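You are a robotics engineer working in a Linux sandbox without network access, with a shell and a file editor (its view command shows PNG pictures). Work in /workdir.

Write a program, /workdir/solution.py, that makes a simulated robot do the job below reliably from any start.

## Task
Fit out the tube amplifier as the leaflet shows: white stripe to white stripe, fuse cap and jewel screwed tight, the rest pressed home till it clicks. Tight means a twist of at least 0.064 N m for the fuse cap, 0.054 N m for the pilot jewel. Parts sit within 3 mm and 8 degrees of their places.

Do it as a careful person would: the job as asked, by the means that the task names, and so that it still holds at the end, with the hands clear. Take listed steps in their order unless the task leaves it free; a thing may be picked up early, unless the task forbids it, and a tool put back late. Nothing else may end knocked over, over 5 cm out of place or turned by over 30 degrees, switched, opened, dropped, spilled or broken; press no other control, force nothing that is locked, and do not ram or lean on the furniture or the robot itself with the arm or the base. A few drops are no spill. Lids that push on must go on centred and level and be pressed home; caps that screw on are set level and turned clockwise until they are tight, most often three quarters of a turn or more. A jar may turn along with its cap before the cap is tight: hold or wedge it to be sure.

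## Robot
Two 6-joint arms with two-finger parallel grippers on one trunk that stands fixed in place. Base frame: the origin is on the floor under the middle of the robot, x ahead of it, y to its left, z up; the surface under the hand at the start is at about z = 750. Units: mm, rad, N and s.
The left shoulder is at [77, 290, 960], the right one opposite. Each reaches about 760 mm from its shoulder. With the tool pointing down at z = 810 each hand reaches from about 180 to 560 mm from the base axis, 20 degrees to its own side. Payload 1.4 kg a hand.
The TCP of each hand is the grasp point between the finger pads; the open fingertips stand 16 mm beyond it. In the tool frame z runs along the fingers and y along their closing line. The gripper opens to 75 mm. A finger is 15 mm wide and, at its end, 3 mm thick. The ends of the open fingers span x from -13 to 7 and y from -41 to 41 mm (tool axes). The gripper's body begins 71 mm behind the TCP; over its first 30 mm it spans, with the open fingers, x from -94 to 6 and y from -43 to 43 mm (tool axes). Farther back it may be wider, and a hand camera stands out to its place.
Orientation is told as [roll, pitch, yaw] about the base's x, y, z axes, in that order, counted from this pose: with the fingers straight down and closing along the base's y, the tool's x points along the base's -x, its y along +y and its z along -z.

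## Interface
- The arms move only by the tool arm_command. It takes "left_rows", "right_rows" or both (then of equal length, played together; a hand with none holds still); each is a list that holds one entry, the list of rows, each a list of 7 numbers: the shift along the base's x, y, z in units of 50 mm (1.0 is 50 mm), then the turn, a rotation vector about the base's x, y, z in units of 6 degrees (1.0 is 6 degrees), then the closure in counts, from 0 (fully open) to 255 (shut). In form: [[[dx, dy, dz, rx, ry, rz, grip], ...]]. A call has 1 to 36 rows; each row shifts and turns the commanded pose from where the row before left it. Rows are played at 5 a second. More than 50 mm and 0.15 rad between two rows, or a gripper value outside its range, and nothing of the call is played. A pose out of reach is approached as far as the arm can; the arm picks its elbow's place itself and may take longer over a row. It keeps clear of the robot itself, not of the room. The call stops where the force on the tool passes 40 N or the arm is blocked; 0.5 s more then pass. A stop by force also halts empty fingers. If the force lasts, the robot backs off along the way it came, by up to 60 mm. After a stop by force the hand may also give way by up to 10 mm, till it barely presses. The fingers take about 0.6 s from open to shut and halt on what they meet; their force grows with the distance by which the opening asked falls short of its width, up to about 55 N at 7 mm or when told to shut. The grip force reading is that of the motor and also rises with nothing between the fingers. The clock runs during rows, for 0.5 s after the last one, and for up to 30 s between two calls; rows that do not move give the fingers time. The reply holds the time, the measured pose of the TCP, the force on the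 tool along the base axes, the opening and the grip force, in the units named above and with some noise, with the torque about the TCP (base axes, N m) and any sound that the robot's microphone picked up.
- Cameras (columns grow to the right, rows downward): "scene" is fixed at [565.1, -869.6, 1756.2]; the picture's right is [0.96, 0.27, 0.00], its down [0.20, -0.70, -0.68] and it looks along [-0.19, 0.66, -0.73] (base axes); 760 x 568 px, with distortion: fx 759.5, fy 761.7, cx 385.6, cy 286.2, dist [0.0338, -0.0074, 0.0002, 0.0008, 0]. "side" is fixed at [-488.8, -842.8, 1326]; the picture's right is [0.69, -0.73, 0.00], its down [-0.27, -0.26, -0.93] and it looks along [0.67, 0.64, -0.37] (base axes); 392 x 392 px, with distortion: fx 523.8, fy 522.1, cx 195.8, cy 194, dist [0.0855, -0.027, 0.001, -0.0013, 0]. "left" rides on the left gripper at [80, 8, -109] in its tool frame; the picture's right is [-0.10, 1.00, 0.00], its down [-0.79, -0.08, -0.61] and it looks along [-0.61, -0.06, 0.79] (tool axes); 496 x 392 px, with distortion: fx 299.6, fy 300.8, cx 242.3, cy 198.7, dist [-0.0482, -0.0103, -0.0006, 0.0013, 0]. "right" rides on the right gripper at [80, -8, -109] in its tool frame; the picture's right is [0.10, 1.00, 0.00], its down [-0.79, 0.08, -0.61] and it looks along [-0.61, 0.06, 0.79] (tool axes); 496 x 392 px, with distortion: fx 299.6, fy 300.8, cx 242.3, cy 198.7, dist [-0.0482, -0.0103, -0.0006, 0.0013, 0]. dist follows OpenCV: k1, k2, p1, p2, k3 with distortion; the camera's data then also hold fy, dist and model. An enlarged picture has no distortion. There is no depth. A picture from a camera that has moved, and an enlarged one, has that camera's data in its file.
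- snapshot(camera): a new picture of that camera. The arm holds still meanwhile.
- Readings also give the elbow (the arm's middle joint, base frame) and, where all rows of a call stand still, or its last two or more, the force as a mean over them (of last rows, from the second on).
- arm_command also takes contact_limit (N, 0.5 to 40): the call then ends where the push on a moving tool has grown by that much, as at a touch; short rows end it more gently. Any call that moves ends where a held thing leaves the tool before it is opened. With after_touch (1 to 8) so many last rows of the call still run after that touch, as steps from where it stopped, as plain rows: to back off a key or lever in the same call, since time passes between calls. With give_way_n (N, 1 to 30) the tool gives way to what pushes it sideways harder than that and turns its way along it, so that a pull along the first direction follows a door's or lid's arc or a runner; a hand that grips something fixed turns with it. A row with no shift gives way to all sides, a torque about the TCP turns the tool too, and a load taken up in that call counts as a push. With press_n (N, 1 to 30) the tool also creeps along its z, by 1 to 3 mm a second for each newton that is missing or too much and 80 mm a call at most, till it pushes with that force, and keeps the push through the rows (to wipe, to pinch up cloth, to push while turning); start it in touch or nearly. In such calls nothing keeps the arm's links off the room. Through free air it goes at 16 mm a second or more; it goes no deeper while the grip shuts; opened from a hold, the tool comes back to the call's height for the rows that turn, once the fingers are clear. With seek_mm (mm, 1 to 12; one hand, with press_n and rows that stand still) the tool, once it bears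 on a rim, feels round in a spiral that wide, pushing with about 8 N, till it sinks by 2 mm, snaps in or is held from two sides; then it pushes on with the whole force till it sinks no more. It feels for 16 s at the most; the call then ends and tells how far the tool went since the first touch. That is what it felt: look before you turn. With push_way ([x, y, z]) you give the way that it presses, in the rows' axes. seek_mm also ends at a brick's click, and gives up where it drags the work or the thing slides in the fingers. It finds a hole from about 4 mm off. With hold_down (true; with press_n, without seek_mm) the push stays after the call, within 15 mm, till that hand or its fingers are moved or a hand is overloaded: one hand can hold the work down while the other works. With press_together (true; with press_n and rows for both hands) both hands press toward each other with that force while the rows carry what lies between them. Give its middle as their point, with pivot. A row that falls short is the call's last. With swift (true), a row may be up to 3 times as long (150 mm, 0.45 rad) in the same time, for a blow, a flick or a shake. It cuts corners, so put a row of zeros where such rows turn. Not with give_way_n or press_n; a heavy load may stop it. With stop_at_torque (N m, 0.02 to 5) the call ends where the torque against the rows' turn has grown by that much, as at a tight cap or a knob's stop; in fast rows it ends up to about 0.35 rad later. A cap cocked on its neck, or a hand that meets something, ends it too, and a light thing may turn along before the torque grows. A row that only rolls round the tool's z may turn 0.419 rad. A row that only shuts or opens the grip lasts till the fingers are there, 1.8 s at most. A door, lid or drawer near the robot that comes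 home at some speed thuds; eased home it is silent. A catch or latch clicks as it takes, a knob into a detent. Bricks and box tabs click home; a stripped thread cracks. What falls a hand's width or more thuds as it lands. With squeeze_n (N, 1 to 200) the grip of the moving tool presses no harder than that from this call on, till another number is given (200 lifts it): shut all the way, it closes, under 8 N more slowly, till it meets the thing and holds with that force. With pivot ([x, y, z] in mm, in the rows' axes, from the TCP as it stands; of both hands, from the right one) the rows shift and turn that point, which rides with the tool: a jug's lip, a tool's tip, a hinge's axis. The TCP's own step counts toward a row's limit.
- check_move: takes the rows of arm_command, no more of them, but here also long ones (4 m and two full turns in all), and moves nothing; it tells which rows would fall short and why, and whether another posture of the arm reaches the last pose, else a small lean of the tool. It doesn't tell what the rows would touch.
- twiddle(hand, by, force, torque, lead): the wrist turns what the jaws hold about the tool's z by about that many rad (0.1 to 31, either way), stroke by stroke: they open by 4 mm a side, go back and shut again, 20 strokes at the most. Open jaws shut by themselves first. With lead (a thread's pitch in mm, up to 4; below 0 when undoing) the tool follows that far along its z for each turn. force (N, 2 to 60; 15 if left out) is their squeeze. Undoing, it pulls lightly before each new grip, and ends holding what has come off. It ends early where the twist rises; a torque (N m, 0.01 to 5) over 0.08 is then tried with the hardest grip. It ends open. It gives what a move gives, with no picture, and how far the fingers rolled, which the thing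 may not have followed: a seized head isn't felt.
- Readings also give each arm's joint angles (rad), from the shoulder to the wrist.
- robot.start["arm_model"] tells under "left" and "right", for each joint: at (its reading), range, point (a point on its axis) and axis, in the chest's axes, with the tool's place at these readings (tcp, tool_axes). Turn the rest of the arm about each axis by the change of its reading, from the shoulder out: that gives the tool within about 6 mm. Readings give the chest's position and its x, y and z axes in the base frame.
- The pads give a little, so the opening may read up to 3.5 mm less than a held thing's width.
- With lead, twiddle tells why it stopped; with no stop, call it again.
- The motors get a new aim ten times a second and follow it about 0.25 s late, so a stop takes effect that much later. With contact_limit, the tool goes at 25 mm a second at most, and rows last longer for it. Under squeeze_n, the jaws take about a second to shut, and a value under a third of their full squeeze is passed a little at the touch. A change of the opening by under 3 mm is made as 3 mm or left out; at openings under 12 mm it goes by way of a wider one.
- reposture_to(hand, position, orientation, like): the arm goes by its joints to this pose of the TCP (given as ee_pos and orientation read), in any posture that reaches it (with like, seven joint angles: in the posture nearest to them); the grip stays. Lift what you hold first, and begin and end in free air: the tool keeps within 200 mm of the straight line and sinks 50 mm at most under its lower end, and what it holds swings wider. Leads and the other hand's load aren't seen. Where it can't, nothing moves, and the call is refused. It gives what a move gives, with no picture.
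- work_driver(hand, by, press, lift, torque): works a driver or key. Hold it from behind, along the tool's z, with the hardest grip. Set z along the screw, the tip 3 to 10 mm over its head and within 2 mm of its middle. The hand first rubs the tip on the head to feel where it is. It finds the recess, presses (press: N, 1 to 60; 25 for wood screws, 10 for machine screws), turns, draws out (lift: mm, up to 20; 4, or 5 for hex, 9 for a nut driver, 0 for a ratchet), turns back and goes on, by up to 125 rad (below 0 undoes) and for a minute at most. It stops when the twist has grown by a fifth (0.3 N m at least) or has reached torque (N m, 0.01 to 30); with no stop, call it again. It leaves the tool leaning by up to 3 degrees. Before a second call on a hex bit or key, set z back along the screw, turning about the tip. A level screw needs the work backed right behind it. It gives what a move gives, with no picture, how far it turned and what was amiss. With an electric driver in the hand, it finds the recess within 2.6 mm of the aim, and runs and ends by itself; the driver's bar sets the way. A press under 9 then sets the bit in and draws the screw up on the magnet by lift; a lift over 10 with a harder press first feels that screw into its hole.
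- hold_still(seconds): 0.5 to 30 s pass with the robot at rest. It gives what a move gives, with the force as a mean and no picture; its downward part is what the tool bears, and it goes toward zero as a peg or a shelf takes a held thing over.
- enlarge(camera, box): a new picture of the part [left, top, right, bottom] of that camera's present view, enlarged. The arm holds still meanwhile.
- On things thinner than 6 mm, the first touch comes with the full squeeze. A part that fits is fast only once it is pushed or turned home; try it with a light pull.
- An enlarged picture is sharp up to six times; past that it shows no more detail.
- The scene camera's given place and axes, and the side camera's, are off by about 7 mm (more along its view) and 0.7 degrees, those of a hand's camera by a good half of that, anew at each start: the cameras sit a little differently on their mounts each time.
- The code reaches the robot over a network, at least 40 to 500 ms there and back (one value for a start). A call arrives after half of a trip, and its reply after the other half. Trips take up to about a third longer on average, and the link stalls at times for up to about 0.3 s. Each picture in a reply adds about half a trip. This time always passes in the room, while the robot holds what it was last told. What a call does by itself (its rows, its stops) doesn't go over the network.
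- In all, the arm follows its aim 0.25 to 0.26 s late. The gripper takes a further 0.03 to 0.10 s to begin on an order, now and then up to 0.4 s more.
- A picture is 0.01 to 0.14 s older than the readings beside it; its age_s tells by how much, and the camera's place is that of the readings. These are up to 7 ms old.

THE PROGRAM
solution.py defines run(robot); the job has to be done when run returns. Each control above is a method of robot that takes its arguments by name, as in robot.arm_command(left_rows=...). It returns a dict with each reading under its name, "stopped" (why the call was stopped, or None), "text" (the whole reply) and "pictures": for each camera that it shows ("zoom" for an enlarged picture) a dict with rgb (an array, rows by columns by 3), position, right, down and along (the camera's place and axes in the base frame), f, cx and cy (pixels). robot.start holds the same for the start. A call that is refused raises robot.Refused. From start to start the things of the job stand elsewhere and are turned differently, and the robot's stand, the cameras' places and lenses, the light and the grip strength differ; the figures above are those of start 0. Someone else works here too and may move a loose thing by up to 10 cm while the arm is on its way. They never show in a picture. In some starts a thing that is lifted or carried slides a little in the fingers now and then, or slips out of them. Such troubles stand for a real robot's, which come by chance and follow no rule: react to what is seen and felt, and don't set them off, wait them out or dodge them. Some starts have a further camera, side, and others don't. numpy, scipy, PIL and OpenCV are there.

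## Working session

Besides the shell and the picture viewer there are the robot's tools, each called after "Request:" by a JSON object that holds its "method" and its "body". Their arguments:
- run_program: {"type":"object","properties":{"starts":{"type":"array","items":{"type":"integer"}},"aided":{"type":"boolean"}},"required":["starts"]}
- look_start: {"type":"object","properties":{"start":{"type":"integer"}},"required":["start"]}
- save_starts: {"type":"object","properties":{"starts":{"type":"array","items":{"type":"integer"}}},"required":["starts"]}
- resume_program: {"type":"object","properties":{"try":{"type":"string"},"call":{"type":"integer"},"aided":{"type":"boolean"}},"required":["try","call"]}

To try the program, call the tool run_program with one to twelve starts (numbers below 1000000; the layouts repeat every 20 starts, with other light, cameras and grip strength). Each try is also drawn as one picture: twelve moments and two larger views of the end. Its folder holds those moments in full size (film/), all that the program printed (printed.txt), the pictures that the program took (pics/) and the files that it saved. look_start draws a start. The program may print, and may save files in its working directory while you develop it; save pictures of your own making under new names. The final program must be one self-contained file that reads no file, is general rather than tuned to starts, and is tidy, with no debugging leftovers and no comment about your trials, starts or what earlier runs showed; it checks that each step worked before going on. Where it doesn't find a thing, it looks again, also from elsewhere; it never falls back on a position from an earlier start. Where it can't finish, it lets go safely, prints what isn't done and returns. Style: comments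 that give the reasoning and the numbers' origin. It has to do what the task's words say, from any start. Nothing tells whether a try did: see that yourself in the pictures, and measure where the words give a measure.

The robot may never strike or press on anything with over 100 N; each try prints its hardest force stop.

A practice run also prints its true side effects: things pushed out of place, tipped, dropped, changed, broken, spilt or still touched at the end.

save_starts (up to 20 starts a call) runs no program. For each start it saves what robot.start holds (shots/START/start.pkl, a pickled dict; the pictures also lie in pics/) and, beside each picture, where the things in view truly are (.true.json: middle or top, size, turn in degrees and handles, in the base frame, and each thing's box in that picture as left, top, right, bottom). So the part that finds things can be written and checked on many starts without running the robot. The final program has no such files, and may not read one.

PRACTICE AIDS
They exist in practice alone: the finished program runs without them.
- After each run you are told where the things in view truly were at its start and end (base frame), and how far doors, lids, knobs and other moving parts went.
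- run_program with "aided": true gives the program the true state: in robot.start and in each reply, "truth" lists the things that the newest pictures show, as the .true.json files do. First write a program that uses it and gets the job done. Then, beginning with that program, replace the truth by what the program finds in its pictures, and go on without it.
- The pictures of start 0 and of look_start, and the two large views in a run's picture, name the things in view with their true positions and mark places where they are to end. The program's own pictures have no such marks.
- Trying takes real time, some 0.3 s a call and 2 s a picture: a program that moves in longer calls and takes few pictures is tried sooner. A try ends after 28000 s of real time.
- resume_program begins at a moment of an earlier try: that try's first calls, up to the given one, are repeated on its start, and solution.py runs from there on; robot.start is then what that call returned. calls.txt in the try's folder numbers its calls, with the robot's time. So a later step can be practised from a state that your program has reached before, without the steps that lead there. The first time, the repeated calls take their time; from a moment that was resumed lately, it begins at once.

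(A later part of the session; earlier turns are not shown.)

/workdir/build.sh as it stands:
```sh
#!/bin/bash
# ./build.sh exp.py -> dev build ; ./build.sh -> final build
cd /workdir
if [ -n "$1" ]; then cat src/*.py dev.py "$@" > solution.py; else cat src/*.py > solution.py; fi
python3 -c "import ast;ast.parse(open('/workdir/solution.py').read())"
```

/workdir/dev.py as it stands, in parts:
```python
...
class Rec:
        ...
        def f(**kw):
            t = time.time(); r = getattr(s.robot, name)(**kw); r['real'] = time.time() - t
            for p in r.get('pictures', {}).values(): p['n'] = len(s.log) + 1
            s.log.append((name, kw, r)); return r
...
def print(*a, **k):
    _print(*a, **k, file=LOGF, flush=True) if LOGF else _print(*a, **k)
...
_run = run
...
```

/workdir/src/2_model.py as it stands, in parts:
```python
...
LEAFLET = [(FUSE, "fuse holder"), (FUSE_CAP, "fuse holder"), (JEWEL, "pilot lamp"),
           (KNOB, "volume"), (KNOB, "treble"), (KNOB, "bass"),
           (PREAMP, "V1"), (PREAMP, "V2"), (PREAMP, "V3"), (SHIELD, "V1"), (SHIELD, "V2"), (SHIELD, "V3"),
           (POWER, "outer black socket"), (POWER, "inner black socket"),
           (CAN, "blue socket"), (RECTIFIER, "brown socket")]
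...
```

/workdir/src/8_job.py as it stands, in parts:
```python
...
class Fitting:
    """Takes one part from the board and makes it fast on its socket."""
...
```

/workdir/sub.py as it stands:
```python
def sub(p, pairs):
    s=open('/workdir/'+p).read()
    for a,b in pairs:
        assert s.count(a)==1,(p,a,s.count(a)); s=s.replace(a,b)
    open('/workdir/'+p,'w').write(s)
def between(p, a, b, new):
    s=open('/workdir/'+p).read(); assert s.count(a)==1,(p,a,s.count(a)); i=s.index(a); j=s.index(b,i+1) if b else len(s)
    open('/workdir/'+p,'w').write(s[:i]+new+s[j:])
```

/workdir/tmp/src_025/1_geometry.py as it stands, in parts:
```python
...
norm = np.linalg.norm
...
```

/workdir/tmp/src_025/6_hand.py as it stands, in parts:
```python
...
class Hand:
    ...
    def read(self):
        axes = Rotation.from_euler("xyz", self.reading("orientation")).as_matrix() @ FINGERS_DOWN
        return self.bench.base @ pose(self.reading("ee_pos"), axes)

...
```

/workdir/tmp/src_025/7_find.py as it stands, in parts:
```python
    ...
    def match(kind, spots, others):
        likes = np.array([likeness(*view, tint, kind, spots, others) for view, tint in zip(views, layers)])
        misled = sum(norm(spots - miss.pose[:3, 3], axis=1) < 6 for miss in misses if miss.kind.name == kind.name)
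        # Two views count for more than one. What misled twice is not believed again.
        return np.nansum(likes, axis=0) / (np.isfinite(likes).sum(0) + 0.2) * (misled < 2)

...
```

View /workdir/runs/029_start98/film.png

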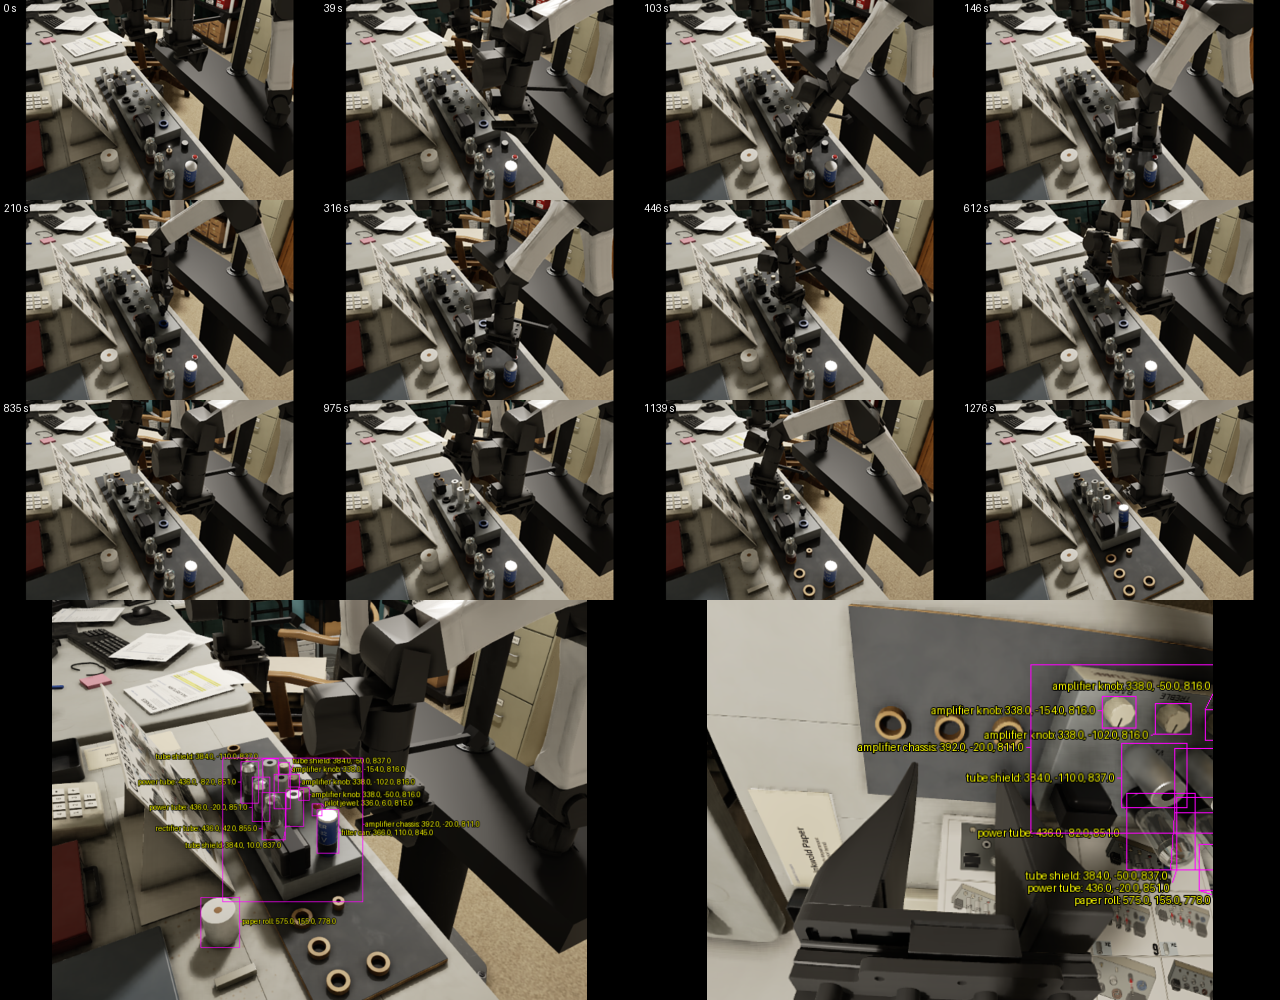

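```bash
cd /workdir && ls runs/029_start96 | grep -v '^ov' ; cat > st8.py <<'E'
import re,glob,sys,numpy as np
for d in sorted(sum([glob.glob(f'runs/{int(a):03d}_start*') for a in sys.argv[1:]],[])):
    P=[p for p in open(d+'/dev.txt').read().split('=====')[1:] if p.startswith(' fuse cap')]
    if not P: continue
    p=P[-1]
    g=lambda pat:[(np.array(list(map(float,a.split()))),np.array(list(map(float,b.split())))) for a,b in re.findall(r'^#\d+ '+pat+r'\S* t\d+ part \[(.*?)\] \[(.*?)\]',p,re.M)]
    fe=g('(?:enter|feel)<'); pu=g('push<'); ro=g('roll<screw')
    if not pu or len(ro)<3: continue
    rim=np.median([f[0][2] for f in fe[:-1]]) if len(fe)>1 else np.nan
    tot=sum(r[1][2] for r in ro[:-2])
    print(d[5:],f'rim {rim:.1f} last {fe[-1][0][2]:.1f} push {pu[0][0]} {pu[0][1]} roll1 {ro[0][0][2]} roll2 {ro[1][0][2]} total {tot:.0f} n {len(fe)}')
E
python3 st8.py 23 25 29
```

```text
calls.txt
dev.txt
film
film.png
log.pkl
pics
printed.txt
solution.py
views437.pkl
views51.pkl
023_start65 rim 21.6 last 18.6 push [-0.7  0.4 18.1] [ 0.1  0.4 -0.1] roll1 20.1 roll2 18.0 total -1082 n 7
023_start66 rim 22.1 last 19.2 push [ 0.1 -0.4 18.8] [-0.   0.4 -0.3] roll1 20.2 roll2 17.9 total -1085 n 7
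023_start67 rim 21.6 last 18.8 push [ 0.3  1.  18.1] [ 0.9 -0.1 -0.2] roll1 19.8 roll2 17.5 total -1082 n 7
023_start68 rim 21.8 last 19.4 push [-0.6  0.5 18.1] [-0.   0.5 -0.3] roll1 19.3 roll2 17.2 total -1086 n 6
023_start69 rim 21.3 last 19.2 push [-0.5  0.5 17.7] [ 0.1  0.5 -0.1] roll1 19.0 roll2 17.3 total -1088 n 2
023_start70 rim 21.9 last 18.7 push [-1.1 -0.1 18.1] [-0.3  0.1  0.3] roll1 19.3 roll2 17.2 total -1086 n 4
023_start71 rim 21.6 last 19.1 push [-0.2  0.7 18.5] [ 0.2 -0.1  0.1] roll1 20.0 roll2 18.1 total -1086 n 3
023_start72 rim nan last 18.8 push [-0.2  0.3 18.1] [ 0.2 -0.1 -0.1] roll1 19.2 roll2 17.8 total -1080 n 1
023_start73 rim 22.1 last 19.5 push [ 0.1  0.6 18.5] [ 0.7 -0.1 -0.1] roll1 19.5 roll2 17.7 total -1079 n 9
023_start74 rim 21.4 last 20.0 push [ 0.2  0.8 18.2] [ 0.2  0.6 -0.4] roll1 18.9 roll2 17.2 total -1088 n 5
023_start75 rim 22.1 last 19.2 push [ 0.2  0.5 18.4] [-0.2 -0.4  0.1] roll1 19.9 roll2 17.7 total -1079 n 3
023_start76 rim 21.6 last 18.3 push [ 0.5  1.7 17.8] [ 0.5  0.1 -0.5] roll1 19.2 roll2 18.0 total -1085 n 4
025_start75 rim 21.8 last 18.6 push [-0.5  0.4 18. ] [ 0.3  0.4 -0.4] roll1 19.7 roll2 18.5 total -1107 n 2
025_start77 rim 21.0 last 19.9 push [ 0.2  0.9 17.8] [0.4 0.1 0. ] roll1 18.3 roll2 17.3 total -1085 n 4
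025_start78 rim 21.6 last 19.8 push [-1.3 -0.7 17.9] [-0.1  0.  -0.2] roll1 19.2 roll2 17.3 total -1083 n 10
025_start79 rim 22.1 last 19.3 push [-0.2  0.1 18.8] [ 0.4  0.3 -0.3] roll1 20.3 roll2 18.3 total -1082 n 5
025_start80 rim 21.8 last 19.0 push [ 0.   0.5 18.1] [ 0.4 -0.3  0.2] roll1 20.1 roll2 18.6 total -1109 n 23
025_start81 rim nan last 20.0 push [ 0.6  0.7 18.1] [ 0.4 -0.1 -0.1] roll1 19.1 roll2 17.8 total -1103 n 1
025_start82 rim 21.8 last 19.2 push [-0.6  0.3 18. ] [ 0.4  0.4 -0.2] roll1 19.6 roll2 17.9 total -1085 n 18
025_start83 rim 21.3 last 20.1 push [-0.3  0.4 17.7] [-0.2  0.4  0. ] roll1 19.0 roll2 17.9 total -727 n 2
025_start84 rim 21.6 last 18.6 push [-0.5  0.1 17.8] [ 0.3  0.3 -0.1] roll1 19.1 roll2 17.6 total -1085 n 7
025_start85 rim 21.4 last 18.1 push [-0.3  0.5 17.4] [ 0.7  0.5 -0.1] roll1 19.8 roll2 18.3 total -1086 n 4
025_start86 rim 22.3 last 19.4 push [-0.2  0.  18.7] [-0.3 -0.2  0.3] roll1 20.1 roll2 18.1 total -1086 n 8
025_start87 rim 22.1 last 19.2 push [ 0.3  0.9 18.8] [ 0.2  0.1 -0.1] roll1 19.5 roll2 17.2 total -721 n 4
029_start88 rim 21.3 last 18.5 push [-0.   1.1 17.5] [ 0.6  0.1 -0.2] roll1 18.8 roll2 17.1 total -1084 n 5
029_start89 rim 21.7 last 19.3 push [ 0.5  0.8 18.7] [ 0.1 -0.1 -0.2] roll1 20.4 roll2 17.9 total -1077 n 3
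029_start90 rim 21.0 last 18.4 push [ 0.1  1.  17.7] [0.2 0.1 0.2] roll1 19.4 roll2 17.8 total -1085 n 3
029_start91 rim 22.1 last 19.4 push [-0.2  0.5 18.7] [ 0.1 -0.1  0.2] roll1 20.0 roll2 18.1 total -1079 n 4
029_start92 rim 22.8 last 19.6 push [-0.3  0.1 19. ] [ 0.3  0.3 -0.2] roll1 20.0 roll2 17.5 total -1083 n 4
029_start93 rim 21.5 last 18.9 push [-0.2  0.8 18.2] [ 0.1 -0.2  0.2] roll1 19.5 roll2 17.5 total -1086 n 3
029_start94 rim nan last 19.3 push [ 0.1  0.7 18.8] [ 0.2 -0.1  0.1] roll1 19.1 roll2 16.7 total -1082 n 1
029_start95 rim 21.1 last 18.1 push [-1.3 -0.2 17.4] [ 0.   0.4 -0.3] roll1 19.5 roll2 18.4 total -1080 n 7
029_start96 rim 21.9 last 19.4 push [-0.7 -0.3 18.6] [-0.3  0.5 -0.2] roll1 19.7 roll2 17.8 total -1106 n 6
029_start97 rim 22.2 last 18.9 push [ 0.6  1.  18.7] [0.5 0.1 0.1] roll1 19.3 roll2 17.0 total -1108 n 28
029_start98 rim nan last 19.0 push [ 0.2  0.7 18.3] [ 0.2 -0.  -0.2] roll1 19.2 roll2 17.5 total -1082 n 1
029_start99 rim 22.1 last 19.4 push [ 0.5  1.1 18.6] [ 0.3 -0.2  0. ] roll1 19.9 roll2 17.4 total -1082 n 5
```

```bash
cd /workdir && cat mkres.py; ls tmp/*.py 2>/dev/null; sed -n 155,166p runs/029_start96/calls.txt | cut -c1-160; tail -30 runs/028_start80/solution.py | cut -c1-200
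```

```text
import pickle,sys,re
run,first,variant=sys.argv[1],int(sys.argv[2]),sys.argv[3]
st,L=pickle.load(open(f'runs/{run}/log.pkl','rb'))
txt=open(f'runs/{run}/dev.txt').read(); p=[x for x in txt.split('=====') if x.startswith(' fuse cap')][-1]
last=int(re.findall(r'^#(\d+) let_go',p,re.M)[-1])
calls=[kw for n,kw,r in L[first:last] if n=='arm_command']
Z=[0,0,0,0,0,0,255]; N=[-1.3/50,1.5/50,-2.6/50]
pre={'A':[], 'B':[[Z]*8],
 'C':[[[2*x for x in N]+[0,0,0,255]]*3+[Z],[[-2*x for x in N]+[0,0,0,255]]*3+[Z]],
 'D':[[[0,0,0,0,0,a,255] for a in (.7,-.7,-.7,.7,.7,-.7,-.7,.7,.7,-.7,0)]]}[variant]
calls=[{'left_rows':[r]} for r in pre]+calls
open('solution.py','w').write(f'CALLS={calls!r}\ndef run(robot):\n    for k,c in enumerate(CALLS):\n        r=robot.arm_command(**c)\n        if k<{len(pre)+1} or r["stopped"]: print(k,r["left_ee_pos"],r["left_orientation"],r["left_force"],r["left_wrist_torque"],r.get("heard"),(r["stopped"] or "")[:20])\n')
print(len(calls))
tmp/bp.py
tmp/dev_015.py
tmp/f.py
tmp/g.py
tmp/k.py
tmp/k2.py
tmp/m.py
tmp/q.py
155 164.1 s arm_command
156 165.0 s arm_command
157 166.2 s arm_command
158 167.7 s arm_command
159 169.3 s arm_command
160 170.4 s arm_command
161 179.2 s arm_command
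162 180.7 s arm_command
163 186.4 s arm_command
164 187.1 s arm_command
165 187.2 s snapshot
166 188.4 s arm_command
CALLS=[{'left_rows': [[[0, 0, 0, 0, 0, 0.7, 255], [0, 0, 0, 0, 0, -0.7, 255], [0, 0, 0, 0, 0, -0.7, 255], [0, 0, 0, 0, 0, 0.7, 255], [0, 0, 0, 0, 0, 0.7, 255], [0, 0, 0, 0, 0, -0.7, 255], [0, 0, 0, 0,
def run(robot):
    for k,c in enumerate(CALLS):
        r=robot.arm_command(**c)
        if k<2 or r["stopped"]: print(k,r["left_ee_pos"],r["left_orientation"],r["left_force"],r["left_wrist_torque"],r.get("heard"),(r["stopped"] or "")[:20])
```

```bash
cd /workdir && python3 - <<'E'
from sub import sub
sub('mkres.py',[(" 'D':", " 'E':[[[a*.12,b*.12,0,0,0,0,255] for a,b in [(1,0),(0,0),(-1,0),(-1,0),(0,0),(1,0),(0,1),(0,0),(0,-1),(0,-1),(0,0),(0,1),(.7,.7),(0,0),(-.7,-.7),(-.7,-.7),(0,0),(.7,.7),(.7,-.7),(0,0),(-.7,.7),(-.7,.7),(0,0),(.7,-.7),(0,0)]]],\n 'F':[[[0,0,0,0,0,a,255] for a in (1.25,1.25,1.25,1.25,0,0,-1.25,-1.25,-1.25,-1.25,0)]],\n 'D':")])
E
python3 mkres.py 029_start96 160 E
```

```text
42
```

Request:
{"method": "resume_program", "body": {"try": "029_start96", "call": 160}}

```text
start 96: the program ran to its end; ended at 298 s after 42 calls; force stops 0; side effects: none; picture: runs/030_start96/film.png
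truly, at the start (base frame, mm): mains fuse middle [388.0, 195.0, 776.0], turned -90.0 degrees; fuse cap middle [328.0, 195.0, 770.0], turned -90.0 degrees; pilot jewel middle [328.0, 257.0, 770.0], turned -90.0 degrees; amplifier knob middle [328.0, -235.0, 768.0], turned -90.0 degrees; amplifier knob middle [328.0, -297.0, 768.0], turned -90.0 degrees; amplifier knob middle [328.0, -359.0, 768.0], turned -90.0 degrees; preamp tube middle [392.0, -235.0, 788.0], turned -90.0 degrees; preamp tube middle [392.0, -297.0, 788.0], turned -90.0 degrees; preamp tube middle [392.0, -359.0, 788.0], turned -90.0 degrees; tube shield middle [456.0, -235.0, 791.0], turned -90.0 degrees; tube shield middle [456.0, -297.0, 791.0], turned -90.0 degrees; tube shield middle [456.0, -359.0, 791.0], turned -90.0 degrees; rectifier tube middle [454.0, 195.0, 810.0], turned -90.0 degrees; power tube middle [454.0, 257.0, 806.0], turned -90.0 degrees; power tube middle [454.0, 319.0, 806.0], turned -90.0 degrees; filter can middle [388.0, 319.0, 800.0], turned -90.0 degrees
truly, at the end (base frame, mm): mains fuse middle [345.0, 60.0, 821.0], turned -92.0 degrees; fuse cap middle [344.0, 60.0, 831.0], turned -109.0 degrees; pilot jewel middle [328.0, 257.0, 770.0], turned -90.0 degrees; amplifier knob middle [328.0, -235.0, 768.0], turned -90.0 degrees; amplifier knob middle [328.0, -297.0, 768.0], turned -90.0 degrees; amplifier knob middle [328.0, -359.0, 768.0], turned -90.0 degrees; preamp tube middle [392.0, -235.0, 788.0], turned -90.0 degrees; preamp tube middle [392.0, -297.0, 788.0], turned -90.0 degrees; preamp tube middle [392.0, -359.0, 788.0], turned -90.0 degrees; tube shield middle [456.0, -235.0, 791.0], turned -90.0 degrees; tube shield middle [456.0, -297.0, 791.0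], turned -90.0 degrees; tube shield middle [456.0, -359.0, 791.0], turned -90.0 degrees; rectifier tube middle [454.0, 195.0, 810.0], turned -90.0 degrees; power tube middle [454.0, 257.0, 806.0], turned -90.0 degrees; power tube middle [454.0, 319.0, 806.0], turned -90.0 degrees; filter can middle [388.0, 319.0, 800.0], turned -90.0 degrees
0 [342.8, 56.8, 847.8] [-0.028, 0.043, 1.07] [-2.8, 1.7, 5.7] [-0.04, -0.06, 0.02] None 
1 [340.2, 56.4, 845.0] [-0.009, -0.049, -1.789] [-0.1, -1.4, 3.9] [-0.14, -0.16, 0.06] None 
33 [342.5, 55.7, 843.9] [-0.026, 0.03, 0.588] [0.4, -0.5, -0.6] [-0.08, -0.01, -0.07] None stopped in row 7 (le
38 [344.1, 59.6, 844.8] [0.002, 0.037, 1.361] [1.3, -0.2, 0.2] [0.03, -0.34, -0.04] None stopped in row 2 (le
```

```bash
cd /workdir && python3 mkres.py 029_start96 160 F
```

```text
42
```

Request:
{"method": "resume_program", "body": {"try": "029_start96", "call": 160}}

```text
start 96: the program ran to its end; ended at 292 s after 42 calls; force stops 0; side effects: none; picture: runs/031_start96/film.png
truly, at the start (base frame, mm): mains fuse middle [388.0, 195.0, 776.0], turned -90.0 degrees; fuse cap middle [328.0, 195.0, 770.0], turned -90.0 degrees; pilot jewel middle [328.0, 257.0, 770.0], turned -90.0 degrees; amplifier knob middle [328.0, -235.0, 768.0], turned -90.0 degrees; amplifier knob middle [328.0, -297.0, 768.0], turned -90.0 degrees; amplifier knob middle [328.0, -359.0, 768.0], turned -90.0 degrees; preamp tube middle [392.0, -235.0, 788.0], turned -90.0 degrees; preamp tube middle [392.0, -297.0, 788.0], turned -90.0 degrees; preamp tube middle [392.0, -359.0, 788.0], turned -90.0 degrees; tube shield middle [456.0, -235.0, 791.0], turned -90.0 degrees; tube shield middle [456.0, -297.0, 791.0], turned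 -90.0 degrees; tube shield middle [456.0, -359.0, 791.0], turned -90.0 degrees; rectifier tube middle [454.0, 195.0, 810.0], turned -90.0 degrees; power tube middle [454.0, 257.0, 806.0], turned -90.0 degrees; power tube middle [454.0, 319.0, 806.0], turned -90.0 degrees; filter can middle [388.0, 319.0, 800.0], turned -90.0 degrees
truly, at the end (base frame, mm): fuse cap middle [344.0, 60.0, 831.0], turned -109.0 degrees; pilot jewel middle [328.0, 257.0, 770.0], turned -90.0 degrees; amplifier knob middle [328.0, -235.0, 768.0], turned -90.0 degrees; amplifier knob middle [328.0, -297.0, 768.0], turned -90.0 degrees; amplifier knob middle [328.0, -359.0, 768.0], turned -90.0 degrees; preamp tube middle [392.0, -235.0, 788.0], turned -90.0 degrees; preamp tube middle [392.0, -297.0, 788.0], turned -90.0 degrees; preamp tube middle [392.0, -359.0, 788.0], turned -90.0 degrees; tube shield middle [456.0, -235.0, 791.0], turned -90.0 degrees; tube shield middle [456.0, -297.0, 791.0], turned -90.0 degrees; tube shield middle [456.0, -359.0, 791.0], turned -90.0 degrees; rectifier tube middle [454.0, 195.0, 810.0], turned -90.0 degrees; power tube middle [454.0, 257.0, 806.0], turned -90.0 degrees; power tube middle [454.0, 319.0, 806.0], turned -90.0 degrees; filter can middle [388.0, 319.0, 800.0], turned -90.0 degrees; amplifier chassis middle [392.0, -20.0, 811.0], turned -90.0 degrees
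0 [343.2, 59.1, 848.0] [-0.006, 0.045, 1.423] [0.4, 0.6, 7.6] [0.07, -0.03, -0.36] None 
1 [341.6, 54.1, 845.5] [-0.03, -0.049, -1.391] [-0.4, -1.2, 3.8] [-0.04, -0.1, 0.04] None 
33 [345.6, 57.3, 844.2] [-0.028, 0.04, 0.606] [1.8, 0.1, -0.1] [-0.27, -0.12, -0.03] None stopped in row 9 (le
38 [345.1, 61.2, 844.8] [0.004, 0.047, 1.304] [1.3, -1.1, 1.5] [-0.01, -0.39, -0.07] None stopped in row 3 (le
```

```bash
cd /workdir && cat > exp_swing.py <<'E'
_options = Fitting.options
def options(self, spare, least, tight):
    o = _options(self, spare, least, tight)
    return [x for x in o if abs(x[2] - x[3] - 45) < 1] if self.kind.fixing == 'thread' else o
Fitting.options = options
del LEAFLET[3:]
def main(robot):
    _run(robot)
E
./build.sh exp_swing.py
```

```text
(no output)
```

Request:
{"method": "run_program", "body": {"starts": [0,1,2]}}

```text
start 0: the program ran to its end; ended at 650 s after 470 calls; force stops 0; side effects: none; picture: runs/032_start0/film.png
truly, at the start (base frame, mm): mains fuse middle [388.0, 195.0, 776.0], turned -90.0 degrees; fuse cap middle [328.0, 195.0, 770.0], turned -90.0 degrees; pilot jewel middle [328.0, 257.0, 770.0], turned -90.0 degrees; amplifier knob middle [328.0, -235.0, 768.0], turned -90.0 degrees; amplifier knob middle [328.0, -297.0, 768.0], turned -90.0 degrees; amplifier knob middle [328.0, -359.0, 768.0], turned -90.0 degrees; preamp tube middle [392.0, -235.0, 788.0], turned -90.0 degrees; preamp tube middle [392.0, -297.0, 788.0], turned -90.0 degrees; preamp tube middle [392.0, -359.0, 788.0], turned -90.0 degrees; tube shield middle [456.0, -235.0, 791.0], turned -90.0 degrees; tube shield middle [456.0, -297.0, 791.0], turned -90.0 degrees; tube shield middle [456.0, -359.0, 791.0], turned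 -90.0 degrees; rectifier tube middle [454.0, 195.0, 810.0], turned -90.0 degrees; power tube middle [454.0, 257.0, 806.0], turned -90.0 degrees; power tube middle [454.0, 319.0, 806.0], turned -90.0 degrees; filter can middle [388.0, 319.0, 800.0], turned -90.0 degrees
truly, at the end (base frame, mm): fuse cap middle [344.0, 60.0, 831.0], turned -134.0 degrees; pilot jewel middle [328.0, 257.0, 770.0], turned -90.0 degrees; amplifier knob middle [328.0, -235.0, 768.0], turned -90.0 degrees; amplifier knob middle [328.0, -297.0, 768.0], turned -90.0 degrees; amplifier knob middle [328.0, -359.0, 768.0], turned -90.0 degrees; preamp tube middle [392.0, -235.0, 788.0], turned -90.0 degrees; preamp tube middle [392.0, -297.0, 788.0], turned -90.0 degrees; preamp tube middle [392.0, -359.0, 788.0], turned -90.0 degrees; tube shield middle [456.0, -235.0, 791.0], turned -90.0 degrees; tube shield middle [456.0, -297.0, 791.0], turned -90.0 degrees; tube shield middle [456.0, -359.0, 791.0], turned -90.0 degrees; rectifier tube middle [454.0, 195.0, 810.0], turned -90.0 degrees; power tube middle [454.0, 257.0, 806.0], turned -90.0 degrees; power tube middle [454.0, 319.0, 806.0], turned -90.0 degrees; filter can middle [388.0, 319.0, 800.0], turned -90.0 degrees; paper roll middle [575.0, 155.0, 778.0], turned 180.0 degrees
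TROUBLE the fingers did not close on the jewel 220
TROUBLE the fingers did not close on the jewel 268
TROUBLE no jewel is in sight and within reach 319
TROUBLE no jewel is in sight and within reach 369
TROUBLE no jewel is in sight and within reach 419
TROUBLE no jewel is in sight and within reach 469

start 1: the program ran to its end; ended at 545 s after 475 calls; force stops 0; side effects: none; picture: runs/032_start1/film.png
truly, at the start (base frame, mm): mains fuse middle [388.0, 195.0, 776.0], turned -90.0 degrees; fuse cap middle [328.0, 195.0, 770.0], turned -90.0 degrees; pilot jewel middle [328.0, 257.0, 770.0], turned -90.0 degrees; amplifier knob middle [328.0, -235.0, 768.0], turned -90.0 degrees; amplifier knob middle [328.0, -297.0, 768.0], turned -90.0 degrees; amplifier knob middle [328.0, -359.0, 768.0], turned -90.0 degrees; preamp tube middle [392.0, -235.0, 788.0], turned -90.0 degrees; preamp tube middle [392.0, -297.0, 788.0], turned -90.0 degrees; preamp tube middle [392.0, -359.0, 788.0], turned -90.0 degrees; tube shield middle [456.0, -235.0, 791.0], turned -90.0 degrees; tube shield middle [456.0, -297.0, 791.0], turned -90.0 degrees; tube shield middle [456.0, -359.0, 791.0], turned -90.0 degrees; rectifier tube middle [454.0, 195.0, 810.0], turned -90.0 degrees; power tube middle [454.0, 257.0, 806.0], turned -90.0 degrees; power tube middle [454.0, 319.0, 806.0], turned -90.0 degrees; filter can middle [388.0, 319.0, 800.0], turned -90.0 degrees
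truly, at the end (base frame, mm): fuse cap middle [344.0, 60.0, 831.0], turned -135.0 degrees; pilot jewel middle [328.0, 257.0, 770.0], turned -90.0 degrees; amplifier knob middle [328.0, -235.0, 768.0], turned -90.0 degrees; amplifier knob middle [328.0, -297.0, 768.0], turned -90.0 degrees; amplifier knob middle [328.0, -359.0, 768.0], turned -90.0 degrees; preamp tube middle [392.0, -235.0, 788.0], turned -90.0 degrees; preamp tube middle [392.0, -297.0, 788.0], turned -90.0 degrees; preamp tube middle [392.0, -359.0, 788.0], turned -90.0 degrees; tube shield middle [456.0, -235.0, 791.0], turned -90.0 degrees; tube shield middle [456.0, -297.0, 791.0], turned -90.0 degrees; tube shield middle [456.0, -359.0, 791.0], turned -90.0 degrees; rectifier tube middle [454.0, 195.0, 810.0], turned -90.0 degrees; power tube middle [454.0, 257.0, 806.0], turned -90.0 degrees; power tube middle [454.0, 319.0, 806.0], turned -90.0 degrees; filter can middle [388.0, 319.0, 800.0], turned -90.0 degrees; paper roll middle [575.0, 155.0, 778.0], turned 180.0 degrees
TROUBLE the fingers did not close on the jewel 226
TROUBLE the fingers did not close on the jewel 273
TROUBLE no jewel is in sight and within reach 324
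TROUBLE no jewel is in sight and within reach 374
TROUBLE no jewel is in sight and within reach 424
TROUBLE no jewel is in sight and within reach 474

start 2: the program ran to its end; ended at 665 s after 515 calls; force stops 0; side effects: none; picture: runs/032_start2/film.png
truly, at the start (base frame, mm): mains fuse middle [388.0, 195.0, 776.0], turned -90.0 degrees; fuse cap middle [328.0, 195.0, 770.0], turned -90.0 degrees; pilot jewel middle [328.0, 257.0, 770.0], turned -90.0 degrees; amplifier knob middle [328.0, -235.0, 768.0], turned -90.0 degrees; amplifier knob middle [328.0, -297.0, 768.0], turned -90.0 degrees; amplifier knob middle [328.0, -359.0, 768.0], turned -90.0 degrees; preamp tube middle [392.0, -235.0, 788.0], turned -90.0 degrees; preamp tube middle [392.0, -297.0, 788.0], turned -90.0 degrees; preamp tube middle [392.0, -359.0, 788.0], turned -90.0 degrees; tube shield middle [456.0, -235.0, 791.0], turned -90.0 degrees; tube shield middle [456.0, -297.0, 791.0], turned -90.0 degrees; tube shield middle [456.0, -359.0, 791.0], turned -90.0 degrees; rectifier tube middle [454.0, 195.0, 810.0], turned -90.0 degrees; power tube middle [454.0, 257.0, 806.0], turned -90.0 degrees; power tube middle [454.0, 319.0, 806.0], turned -90.0 degrees; filter can middle [388.0, 319.0, 800.0], turned -90.0 degrees
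truly, at the end (base frame, mm): fuse cap middle [344.0, 60.0, 831.0], turned -135.0 degrees; pilot jewel middle [328.0, 257.0, 770.0], turned -90.0 degrees; amplifier knob middle [328.0, -235.0, 768.0], turned -90.0 degrees; amplifier knob middle [328.0, -297.0, 768.0], turned -90.0 degrees; amplifier knob middle [328.0, -359.0, 768.0], turned -90.0 degrees; preamp tube middle [392.0, -235.0, 788.0], turned -90.0 degrees; preamp tube middle [392.0, -297.0, 788.0], turned -90.0 degrees; preamp tube middle [392.0, -359.0, 788.0], turned -90.0 degrees; tube shield middle [456.0, -235.0, 791.0], turned -90.0 degrees; tube shield middle [456.0, -297.0, 791.0], turned -90.0 degrees; tube shield middle [456.0, -359.0, 791.0], turned -90.0 degrees; rectifier tube middle [454.0, 195.0, 810.0], turned -90.0 degrees; power tube middle [454.0, 257.0, 806.0], turned -90.0 degrees; power tube middle [454.0, 319.0, 806.0], turned -90.0 degrees; filter can middle [388.0, 319.0, 800.0], turned -90.0 degrees; paper roll middle [575.0, 155.0, 778.0], turned 180.0 degrees
TROUBLE the fuse cap is not where it stood 110
TROUBLE the fingers did not close on the jewel 262
TROUBLE the fingers did not close on the jewel 313
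TROUBLE no jewel is in sight and within reach 364
TROUBLE no jewel is in sight and within reach 414
TROUBLE no jewel is in sight and within reach 464
TROUBLE no jewel is in sight and within reach 514
```

```bash
cd /workdir; python3 - <<'E'
t=open('runs/032_start0/dev.txt').read().split('=====')
print('\n'.join(l[:200] for l in t[0].split('\n')[-14:]))
print('\n'.join(l[:200] for l in t[3].split('\n')[:32]))
E
```

```text
   fit ov024 #37 place_camera/look step [-0.09  0.27  0.48  0.17  0.22  0.05] sd [0.47 0.28 0.32 0.06 0.12 0.05] share 0.85 n 689 0.2s
#38 travel<send<use t45 tool [-63.4 275.6 197.2] [-0.3 -3.1 -0.3] lag [-2 -1 1] F [-1 1 0] Tz -0.08 op 74.7  
#39 set_opening<look_from<survey t46 tool [-106.1 -128.2 248.8] [1.2 -1.5 -0.5] lag [-1 -0 1] F [0 1 -1] Tz -0.03 op 75.0  
#40 travel<send<look_from t48 tool [-65.6 -275.9 200.4] [0.0 -3.3 -0.4] lag [0 1 -2] F [-0 0 1] Tz -0.07 op 75.0  
   fit ov025 #42 place_camera/look step [-4.26  0.01 -0.9  -0.17  0.15  0.12] sd [0.45 0.37 0.29 0.08 0.12 0.06] share 0.88 n 594 0.2s
#43 travel<send<look_from t51 tool [7.8 -279.6 183.8] [-0.1 -9.8 -0.2] lag [2 -0 -1] F [-3 0 -1] Tz -0.01 op 75.0  
   fit ov026 #45 place_camera/look step [ 1.12 -1.24  0.94 -0.06 -0.08  0.02] sd [0.71 0.5  0.27 0.12 0.19 0.13] share 0.88 n 208 0.2s
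#46 travel<send<look_from t55 tool [-67.1 -235.7 193.1] [0.6 -10.1 -30.2] lag [-3 1 -0] F [1 -1 -1] Tz 0.02 op 75.0  
   fit ov027 #48 place_camera/look step [-0.15  0.97 -0.56 -0.23 -0.04  0.25] sd [0.38 0.4  0.28 0.09 0.13 0.07] share 0.85 n 329 0.2s
#49 travel<send<look_from t59 tool [-40.5 -319.3 193.1] [-0.4 -5.2 19.8] lag [0 -1 -0] F [-2 -0 0] Tz -0.04 op 75.0  
   fit ov028 #51 place_camera/look step [-0.16  0.53  0.49 -0.1   0.22 -0.06] sd [0.49 0.29 0.32 0.06 0.12 0.05] share 0.85 n 759 0.2s
SURVEY 3 of 3 [0.1, 0.2, 0.2]
#52 travel<send<use t67 tool [-61.9 -275.3 197.0] [0.4 -3.2 0.3] lag [-3 0 1] F [1 -0 0] Tz 0.02 op 75.0  

 jewel left [-63.92 276.9 ] 0 45 swing -45 spare 14 t 314.5
#205 set_opening<hover<take t317 grip [17.2 -194.2 90.7] [0.1 -0.2 -10.6] lag [0 -2 4] F [-0 1 -1] Tz -0.01 op 33.9  
#206 go<travel<hover t318 grip [17.7 -194.4 97.1] [0.2 -0.1 -10.6] lag [-0 -2 4] F [-1 1 -1] Tz 0.00 op 33.9  
#207 travel<hover<take t321 grip [1.5 0.7 35.0] [0.5 -0.2 0.7] lag [-2 -1 -2] F [0 -0 0] Tz 0.06 op 33.9  
   fit ov074 #210 place_camera/look step [ 0.83  0.78 -0.71  0.32  0.21  0.04] sd [0.08 0.11 0.16 0.12 0.1  0.08] share 0.81 n 337 0.3s
   fit ov075 #210 place_thing/see_standing step [ 0.05  0.01 -0.02 -0.01 -0.01 -0.  ] sd [0.06 0.06 0.14 0.1  0.09 0.1 ] share 0.75 n 204 0.1s
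#211 go<take<bring t324 grip [-0.4 0.2 26.5] [-0.3 0.1 0.3] lag [-1 -1 -2] F [3 -1 -1] Tz 0.07 op 33.9  
   fit ov076 #214 place_camera/look step [-0.1   0.05  0.03  0.02  0.01  0.04] sd [0.08 0.1  0.17 0.12 0.11 0.08] share 0.80 n 327 0.2s
   fit ov077 #214 place_thing/see_standing step [ 0.04  0.   -0.01 -0.01 -0.01  0.  ] sd [0.07 0.06 0.13 0.1  0.09 0.1 ] share 0.74 n 202 0.1s
#215 go<take<bring t327 grip [0.7 0.2 22.0] [-0.3 -0.0 0.3] lag [-1 -1 -2] F [2 -1 1] Tz 0.05 op 33.9  
#216 go<take<bring t329 grip [0.1 -0.3 0.4] [0.0 -0.2 -0.0] lag [-1 -1 -2] F [1 0 1] Tz 0.03 op 33.9  
   fit ov078 #219 place_camera/look step [-0.18 -1.18  0.18  0.26 -0.08 -0.11] sd [0.07 0.07 0.14 0.13 0.11 0.07] share 0.81 n 300 0.2s
   fit ov079 #219 place_thing/see_standing step [ 0.06  0.01  0.03  0.01 -0.04  0.  ] sd [0.08 0.06 0.13 0.09 0.09 0.1 ] share 0.72 n 184 0.1s
#220 set_opening<shut<take t332 grip [-0.7 0.7 -0.3] [-0.0 -0.0 -0.2] lag [-0 -1 -2] F [-1 -0 1] Tz 0.01 op 26.7  
TROUBLE the fingers did not close on the jewel
#221 set_opening<let_go<bring t334 grip [-0.8 0.4 -1.1] [-0.0 -0.2 -0.3] lag [-0 -0 -1] F [-0 1 0] Tz -0.04 op 29.7  
#222 let_go<bring<bring t336 grip [-2.5 0.8 25.1] [-0.0 0.6 -0.2] lag [1 -1 3] F [0 0 -1] Tz 0.02 op 29.7  
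Looking again, as the fingers did not close on the jewel.
#223 set_opening<look_from<survey t337 grip [-2.1 0.5 26.4] [0.0 0.6 -0.2] lag [1 -1 1] F [-0 -0 -0] Tz 0.04 op 75.0  
#224 travel<send<look_from t339 grip [-1.3 -0.5 175.1] [1.1 -2.7 -43.9] lag [0 -2 3] F [0 0 -2] Tz 0.02 op 75.0  
   fit ov080 #226 place_camera/look step [-0.45 -1.03  0.17 -0.03  0.04 -0.28] sd [0.35 0.28 0.25 0.08 0.1  0.05] share 0.90 n 667 0.2s
#227 travel<send<look_from t342 grip [71.1 2.3 162.5] [3.9 -9.3 -43.7] lag [3 1 0] F [-2 1 -0] Tz -0.01 op 75.0  
   fit ov081 #229 place_camera/look step [ 0.03  0.78 -0.91  0.17  0.07  0.26] sd [0.6  0.56 0.28 0.16 0.17 0.12] share 0.89 n 258 0.1s
#230 travel<send<look_from t346 grip [-4.9 -41.4 172.7] [5.9 -8.1 -14.3] lag [-1 -1 0] F [2 -1 1] Tz -0.04 op 75.0  
   fit ov082 #232 place_camera/look step [-0.16  0.04 -0.14  0.09  0.03 -0.04] sd [0.3  0.34 0.21 0.09 0.1  0.07] share 0.89 n 489 0.2s
#233 travel<send<look_from t350 grip [23.1 43.0 174.0] [1.5 -5.1 -63.8] lag [1 0 -1] F [-5 -0 -2] Tz 0.03 op 75.0  
   fit ov083 #235 place_camera/look step [ 0.    0.2   0.25 -0.12  0.02  0.08] sd [0.38 0.21 0.3  0.06 0.1  0.04] share 0.85 n 848 0.2s
#236 travel<send<use t353 grip [2.4 -0.6 178.1] [0.9 -3.1 -44.4] lag [-4 -1 -0] F [2 -0 0] Tz -0.03 op 75.0  
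#237 set_opening<look_from<survey t354 tool [-64.7 -274.0 197.2] [0.2 -3.0 0.3] lag [-0 -1 1] F [0 0 -0] Tz 0.03 op 75.0  
#238 travel<send<look_from t355 tool [-64.7 -274.0 197.2] [0.2 -3.0 0.3] lag [-0 -1 1] F [-1 -1 0] Tz -0.02 op 75.0  
   fit ov084 #240 place_camera/look step [-0.46  0.84  0.21 -0.03  0.02  0.07] sd [0.39 0.33 0.27 0.07 0.11 0.05] share 0.86 n 623 0.2s
#241 travel<send<look_from t358 tool [9.6 -279.1 183.7] [0.2 -9.7 0.3] lag [0 -1 -1] F [-4 1 -1] Tz -0.01 op 75.0  
```

```bash
cd /workdir && cat > st9.py <<'E'
import re,glob,sys,numpy as np,collections
S=collections.defaultdict(list)
for d in sorted(sum([glob.glob(f'runs/{int(a):03d}_start*') for a in sys.argv[1:]],[])):
    T=open(d+'/dev.txt').read().split('=====')
    for p in T:
        m=re.match(r' (.*?) (left|right)',p); name=m[1] if m else 'head'
        for n,who,step,share,cnt in re.findall(r'#(\d+) (\S+) step \[(.*?)\].*share (\S+) n (\d+)',p):
            v=np.array(step.split(),float)
            key=who if who.startswith(('place_camera','calibrate','find_chassis')) else who+' '+name
            S[key].append((float(share),int(cnt),np.linalg.norm(v[:3]),d[5:]+'#'+n))
for k,v in sorted(S.items()):
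    if 'see_held' in k or 'confirm' in k: continue
    sh=np.array([x[0] for x in v]); o=np.argsort(sh)
    print(f'{k:42s} n {len(v):5d} share min {sh[o[:4]]} med {np.median(sh):.2f} maxstep {max(x[2] for x in v):.1f}', v[o[0]][3])
E
python3 st9.py 23 25 29
```

```text
calibrate/run                              n    72 share min [0.73 0.77 0.77 0.78] med 0.88 maxstep 13.0 029_start95#9
find_chassis/locate_chassis                n   576 share min [0.21 0.22 0.23 0.23] med 0.68 maxstep 75.3 023_start76#0
place_camera/look                          n  5374 share min [0.54 0.55 0.56 0.58] med 0.81 maxstep 15.1 023_start70#349
place_thing/check filter can               n    34 share min [0.8  0.81 0.81 0.81] med 0.89 maxstep 0.9 029_start88#955
place_thing/check fuse                     n    36 share min [0.56 0.56 0.57 0.57] med 0.78 maxstep 1.3 023_start76#96
place_thing/check fuse cap                 n    36 share min [0.59 0.61 0.61 0.61] med 0.66 maxstep 1.1 023_start76#199
place_thing/check jewel                    n    36 share min [0.69 0.71 0.72 0.72] med 0.81 maxstep 0.7 025_start83#311
place_thing/check knob                     n   105 share min [0.72 0.72 0.73 0.73] med 0.84 maxstep 0.8 025_start75#445
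place_thing/check power tube               n    70 share min [0.63 0.64 0.68 0.68] med 0.76 maxstep 0.9 023_start65#857
place_thing/check preamp tube              n   105 share min [0.51 0.54 0.54 0.55] med 0.79 maxstep 0.9 025_start87#589
place_thing/check rectifier                n    34 share min [0.7  0.71 0.72 0.73] med 0.82 maxstep 0.7 025_start83#1079
place_thing/check shield                   n   105 share min [0.76 0.76 0.77 0.77] med 0.90 maxstep 0.6 025_start85#791
place_thing/see_standing filter can        n   140 share min [0.76 0.78 0.78 0.79] med 0.90 maxstep 0.2 025_start83#988
place_thing/see_standing fuse              n   144 share min [0.69 0.76 0.81 0.81] med 0.94 maxstep 0.8 025_start84#58
place_thing/see_standing fuse cap          n   144 share min [0.53 0.54 0.54 0.56] med 0.69 maxstep 2.5 023_start76#102
place_thing/see_standing jewel             n   145 share min [0.08 0.5  0.53 0.55] med 0.71 maxstep 12.7 023_start75#203
place_thing/see_standing knob              n   431 share min [0.07 0.07 0.09 0.09] med 0.81 maxstep 9.9 029_start95#293
place_thing/see_standing power tube        n   289 share min [0.55 0.58 0.59 0.6 ] med 0.77 maxstep 0.8 025_start81#843
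place_thing/see_standing preamp tube       n   420 share min [0.63 0.7  0.72 0.72] med 0.89 maxstep 0.2 025_start75#526
place_thing/see_standing rectifier         n   136 share min [0.68 0.68 0.68 0.69] med 0.81 maxstep 0.3 025_start83#1027
place_thing/see_standing shield            n   420 share min [0.64 0.64 0.65 0.66] med 0.85 maxstep 1.8 025_start87#761
```

```bash
cd /workdir && ./build.sh && cp solution.py tmp/final_033.py && python3 -m pyflakes solution.py 2>&1 | head; awk 'length>120' solution.py | wc -l; wc -l solution.py; grep -n -i -E "open\(|pickle|debug|trial|truth|start [0-9]|run [0-9]" solution.py; grep -n "print(" solution.py
```

```text
python3.13: No module named pyflakes
0
1527 solution.py
1496:                print(f"Looking again, as {trouble}.")
1523:        print(f"Stopped, as {trouble}.")
1525:        print("Not done: " + "; ".join(f"{kind.name} ({name})" for kind, name in todo))
1527:        print("All parts are fitted.")
```

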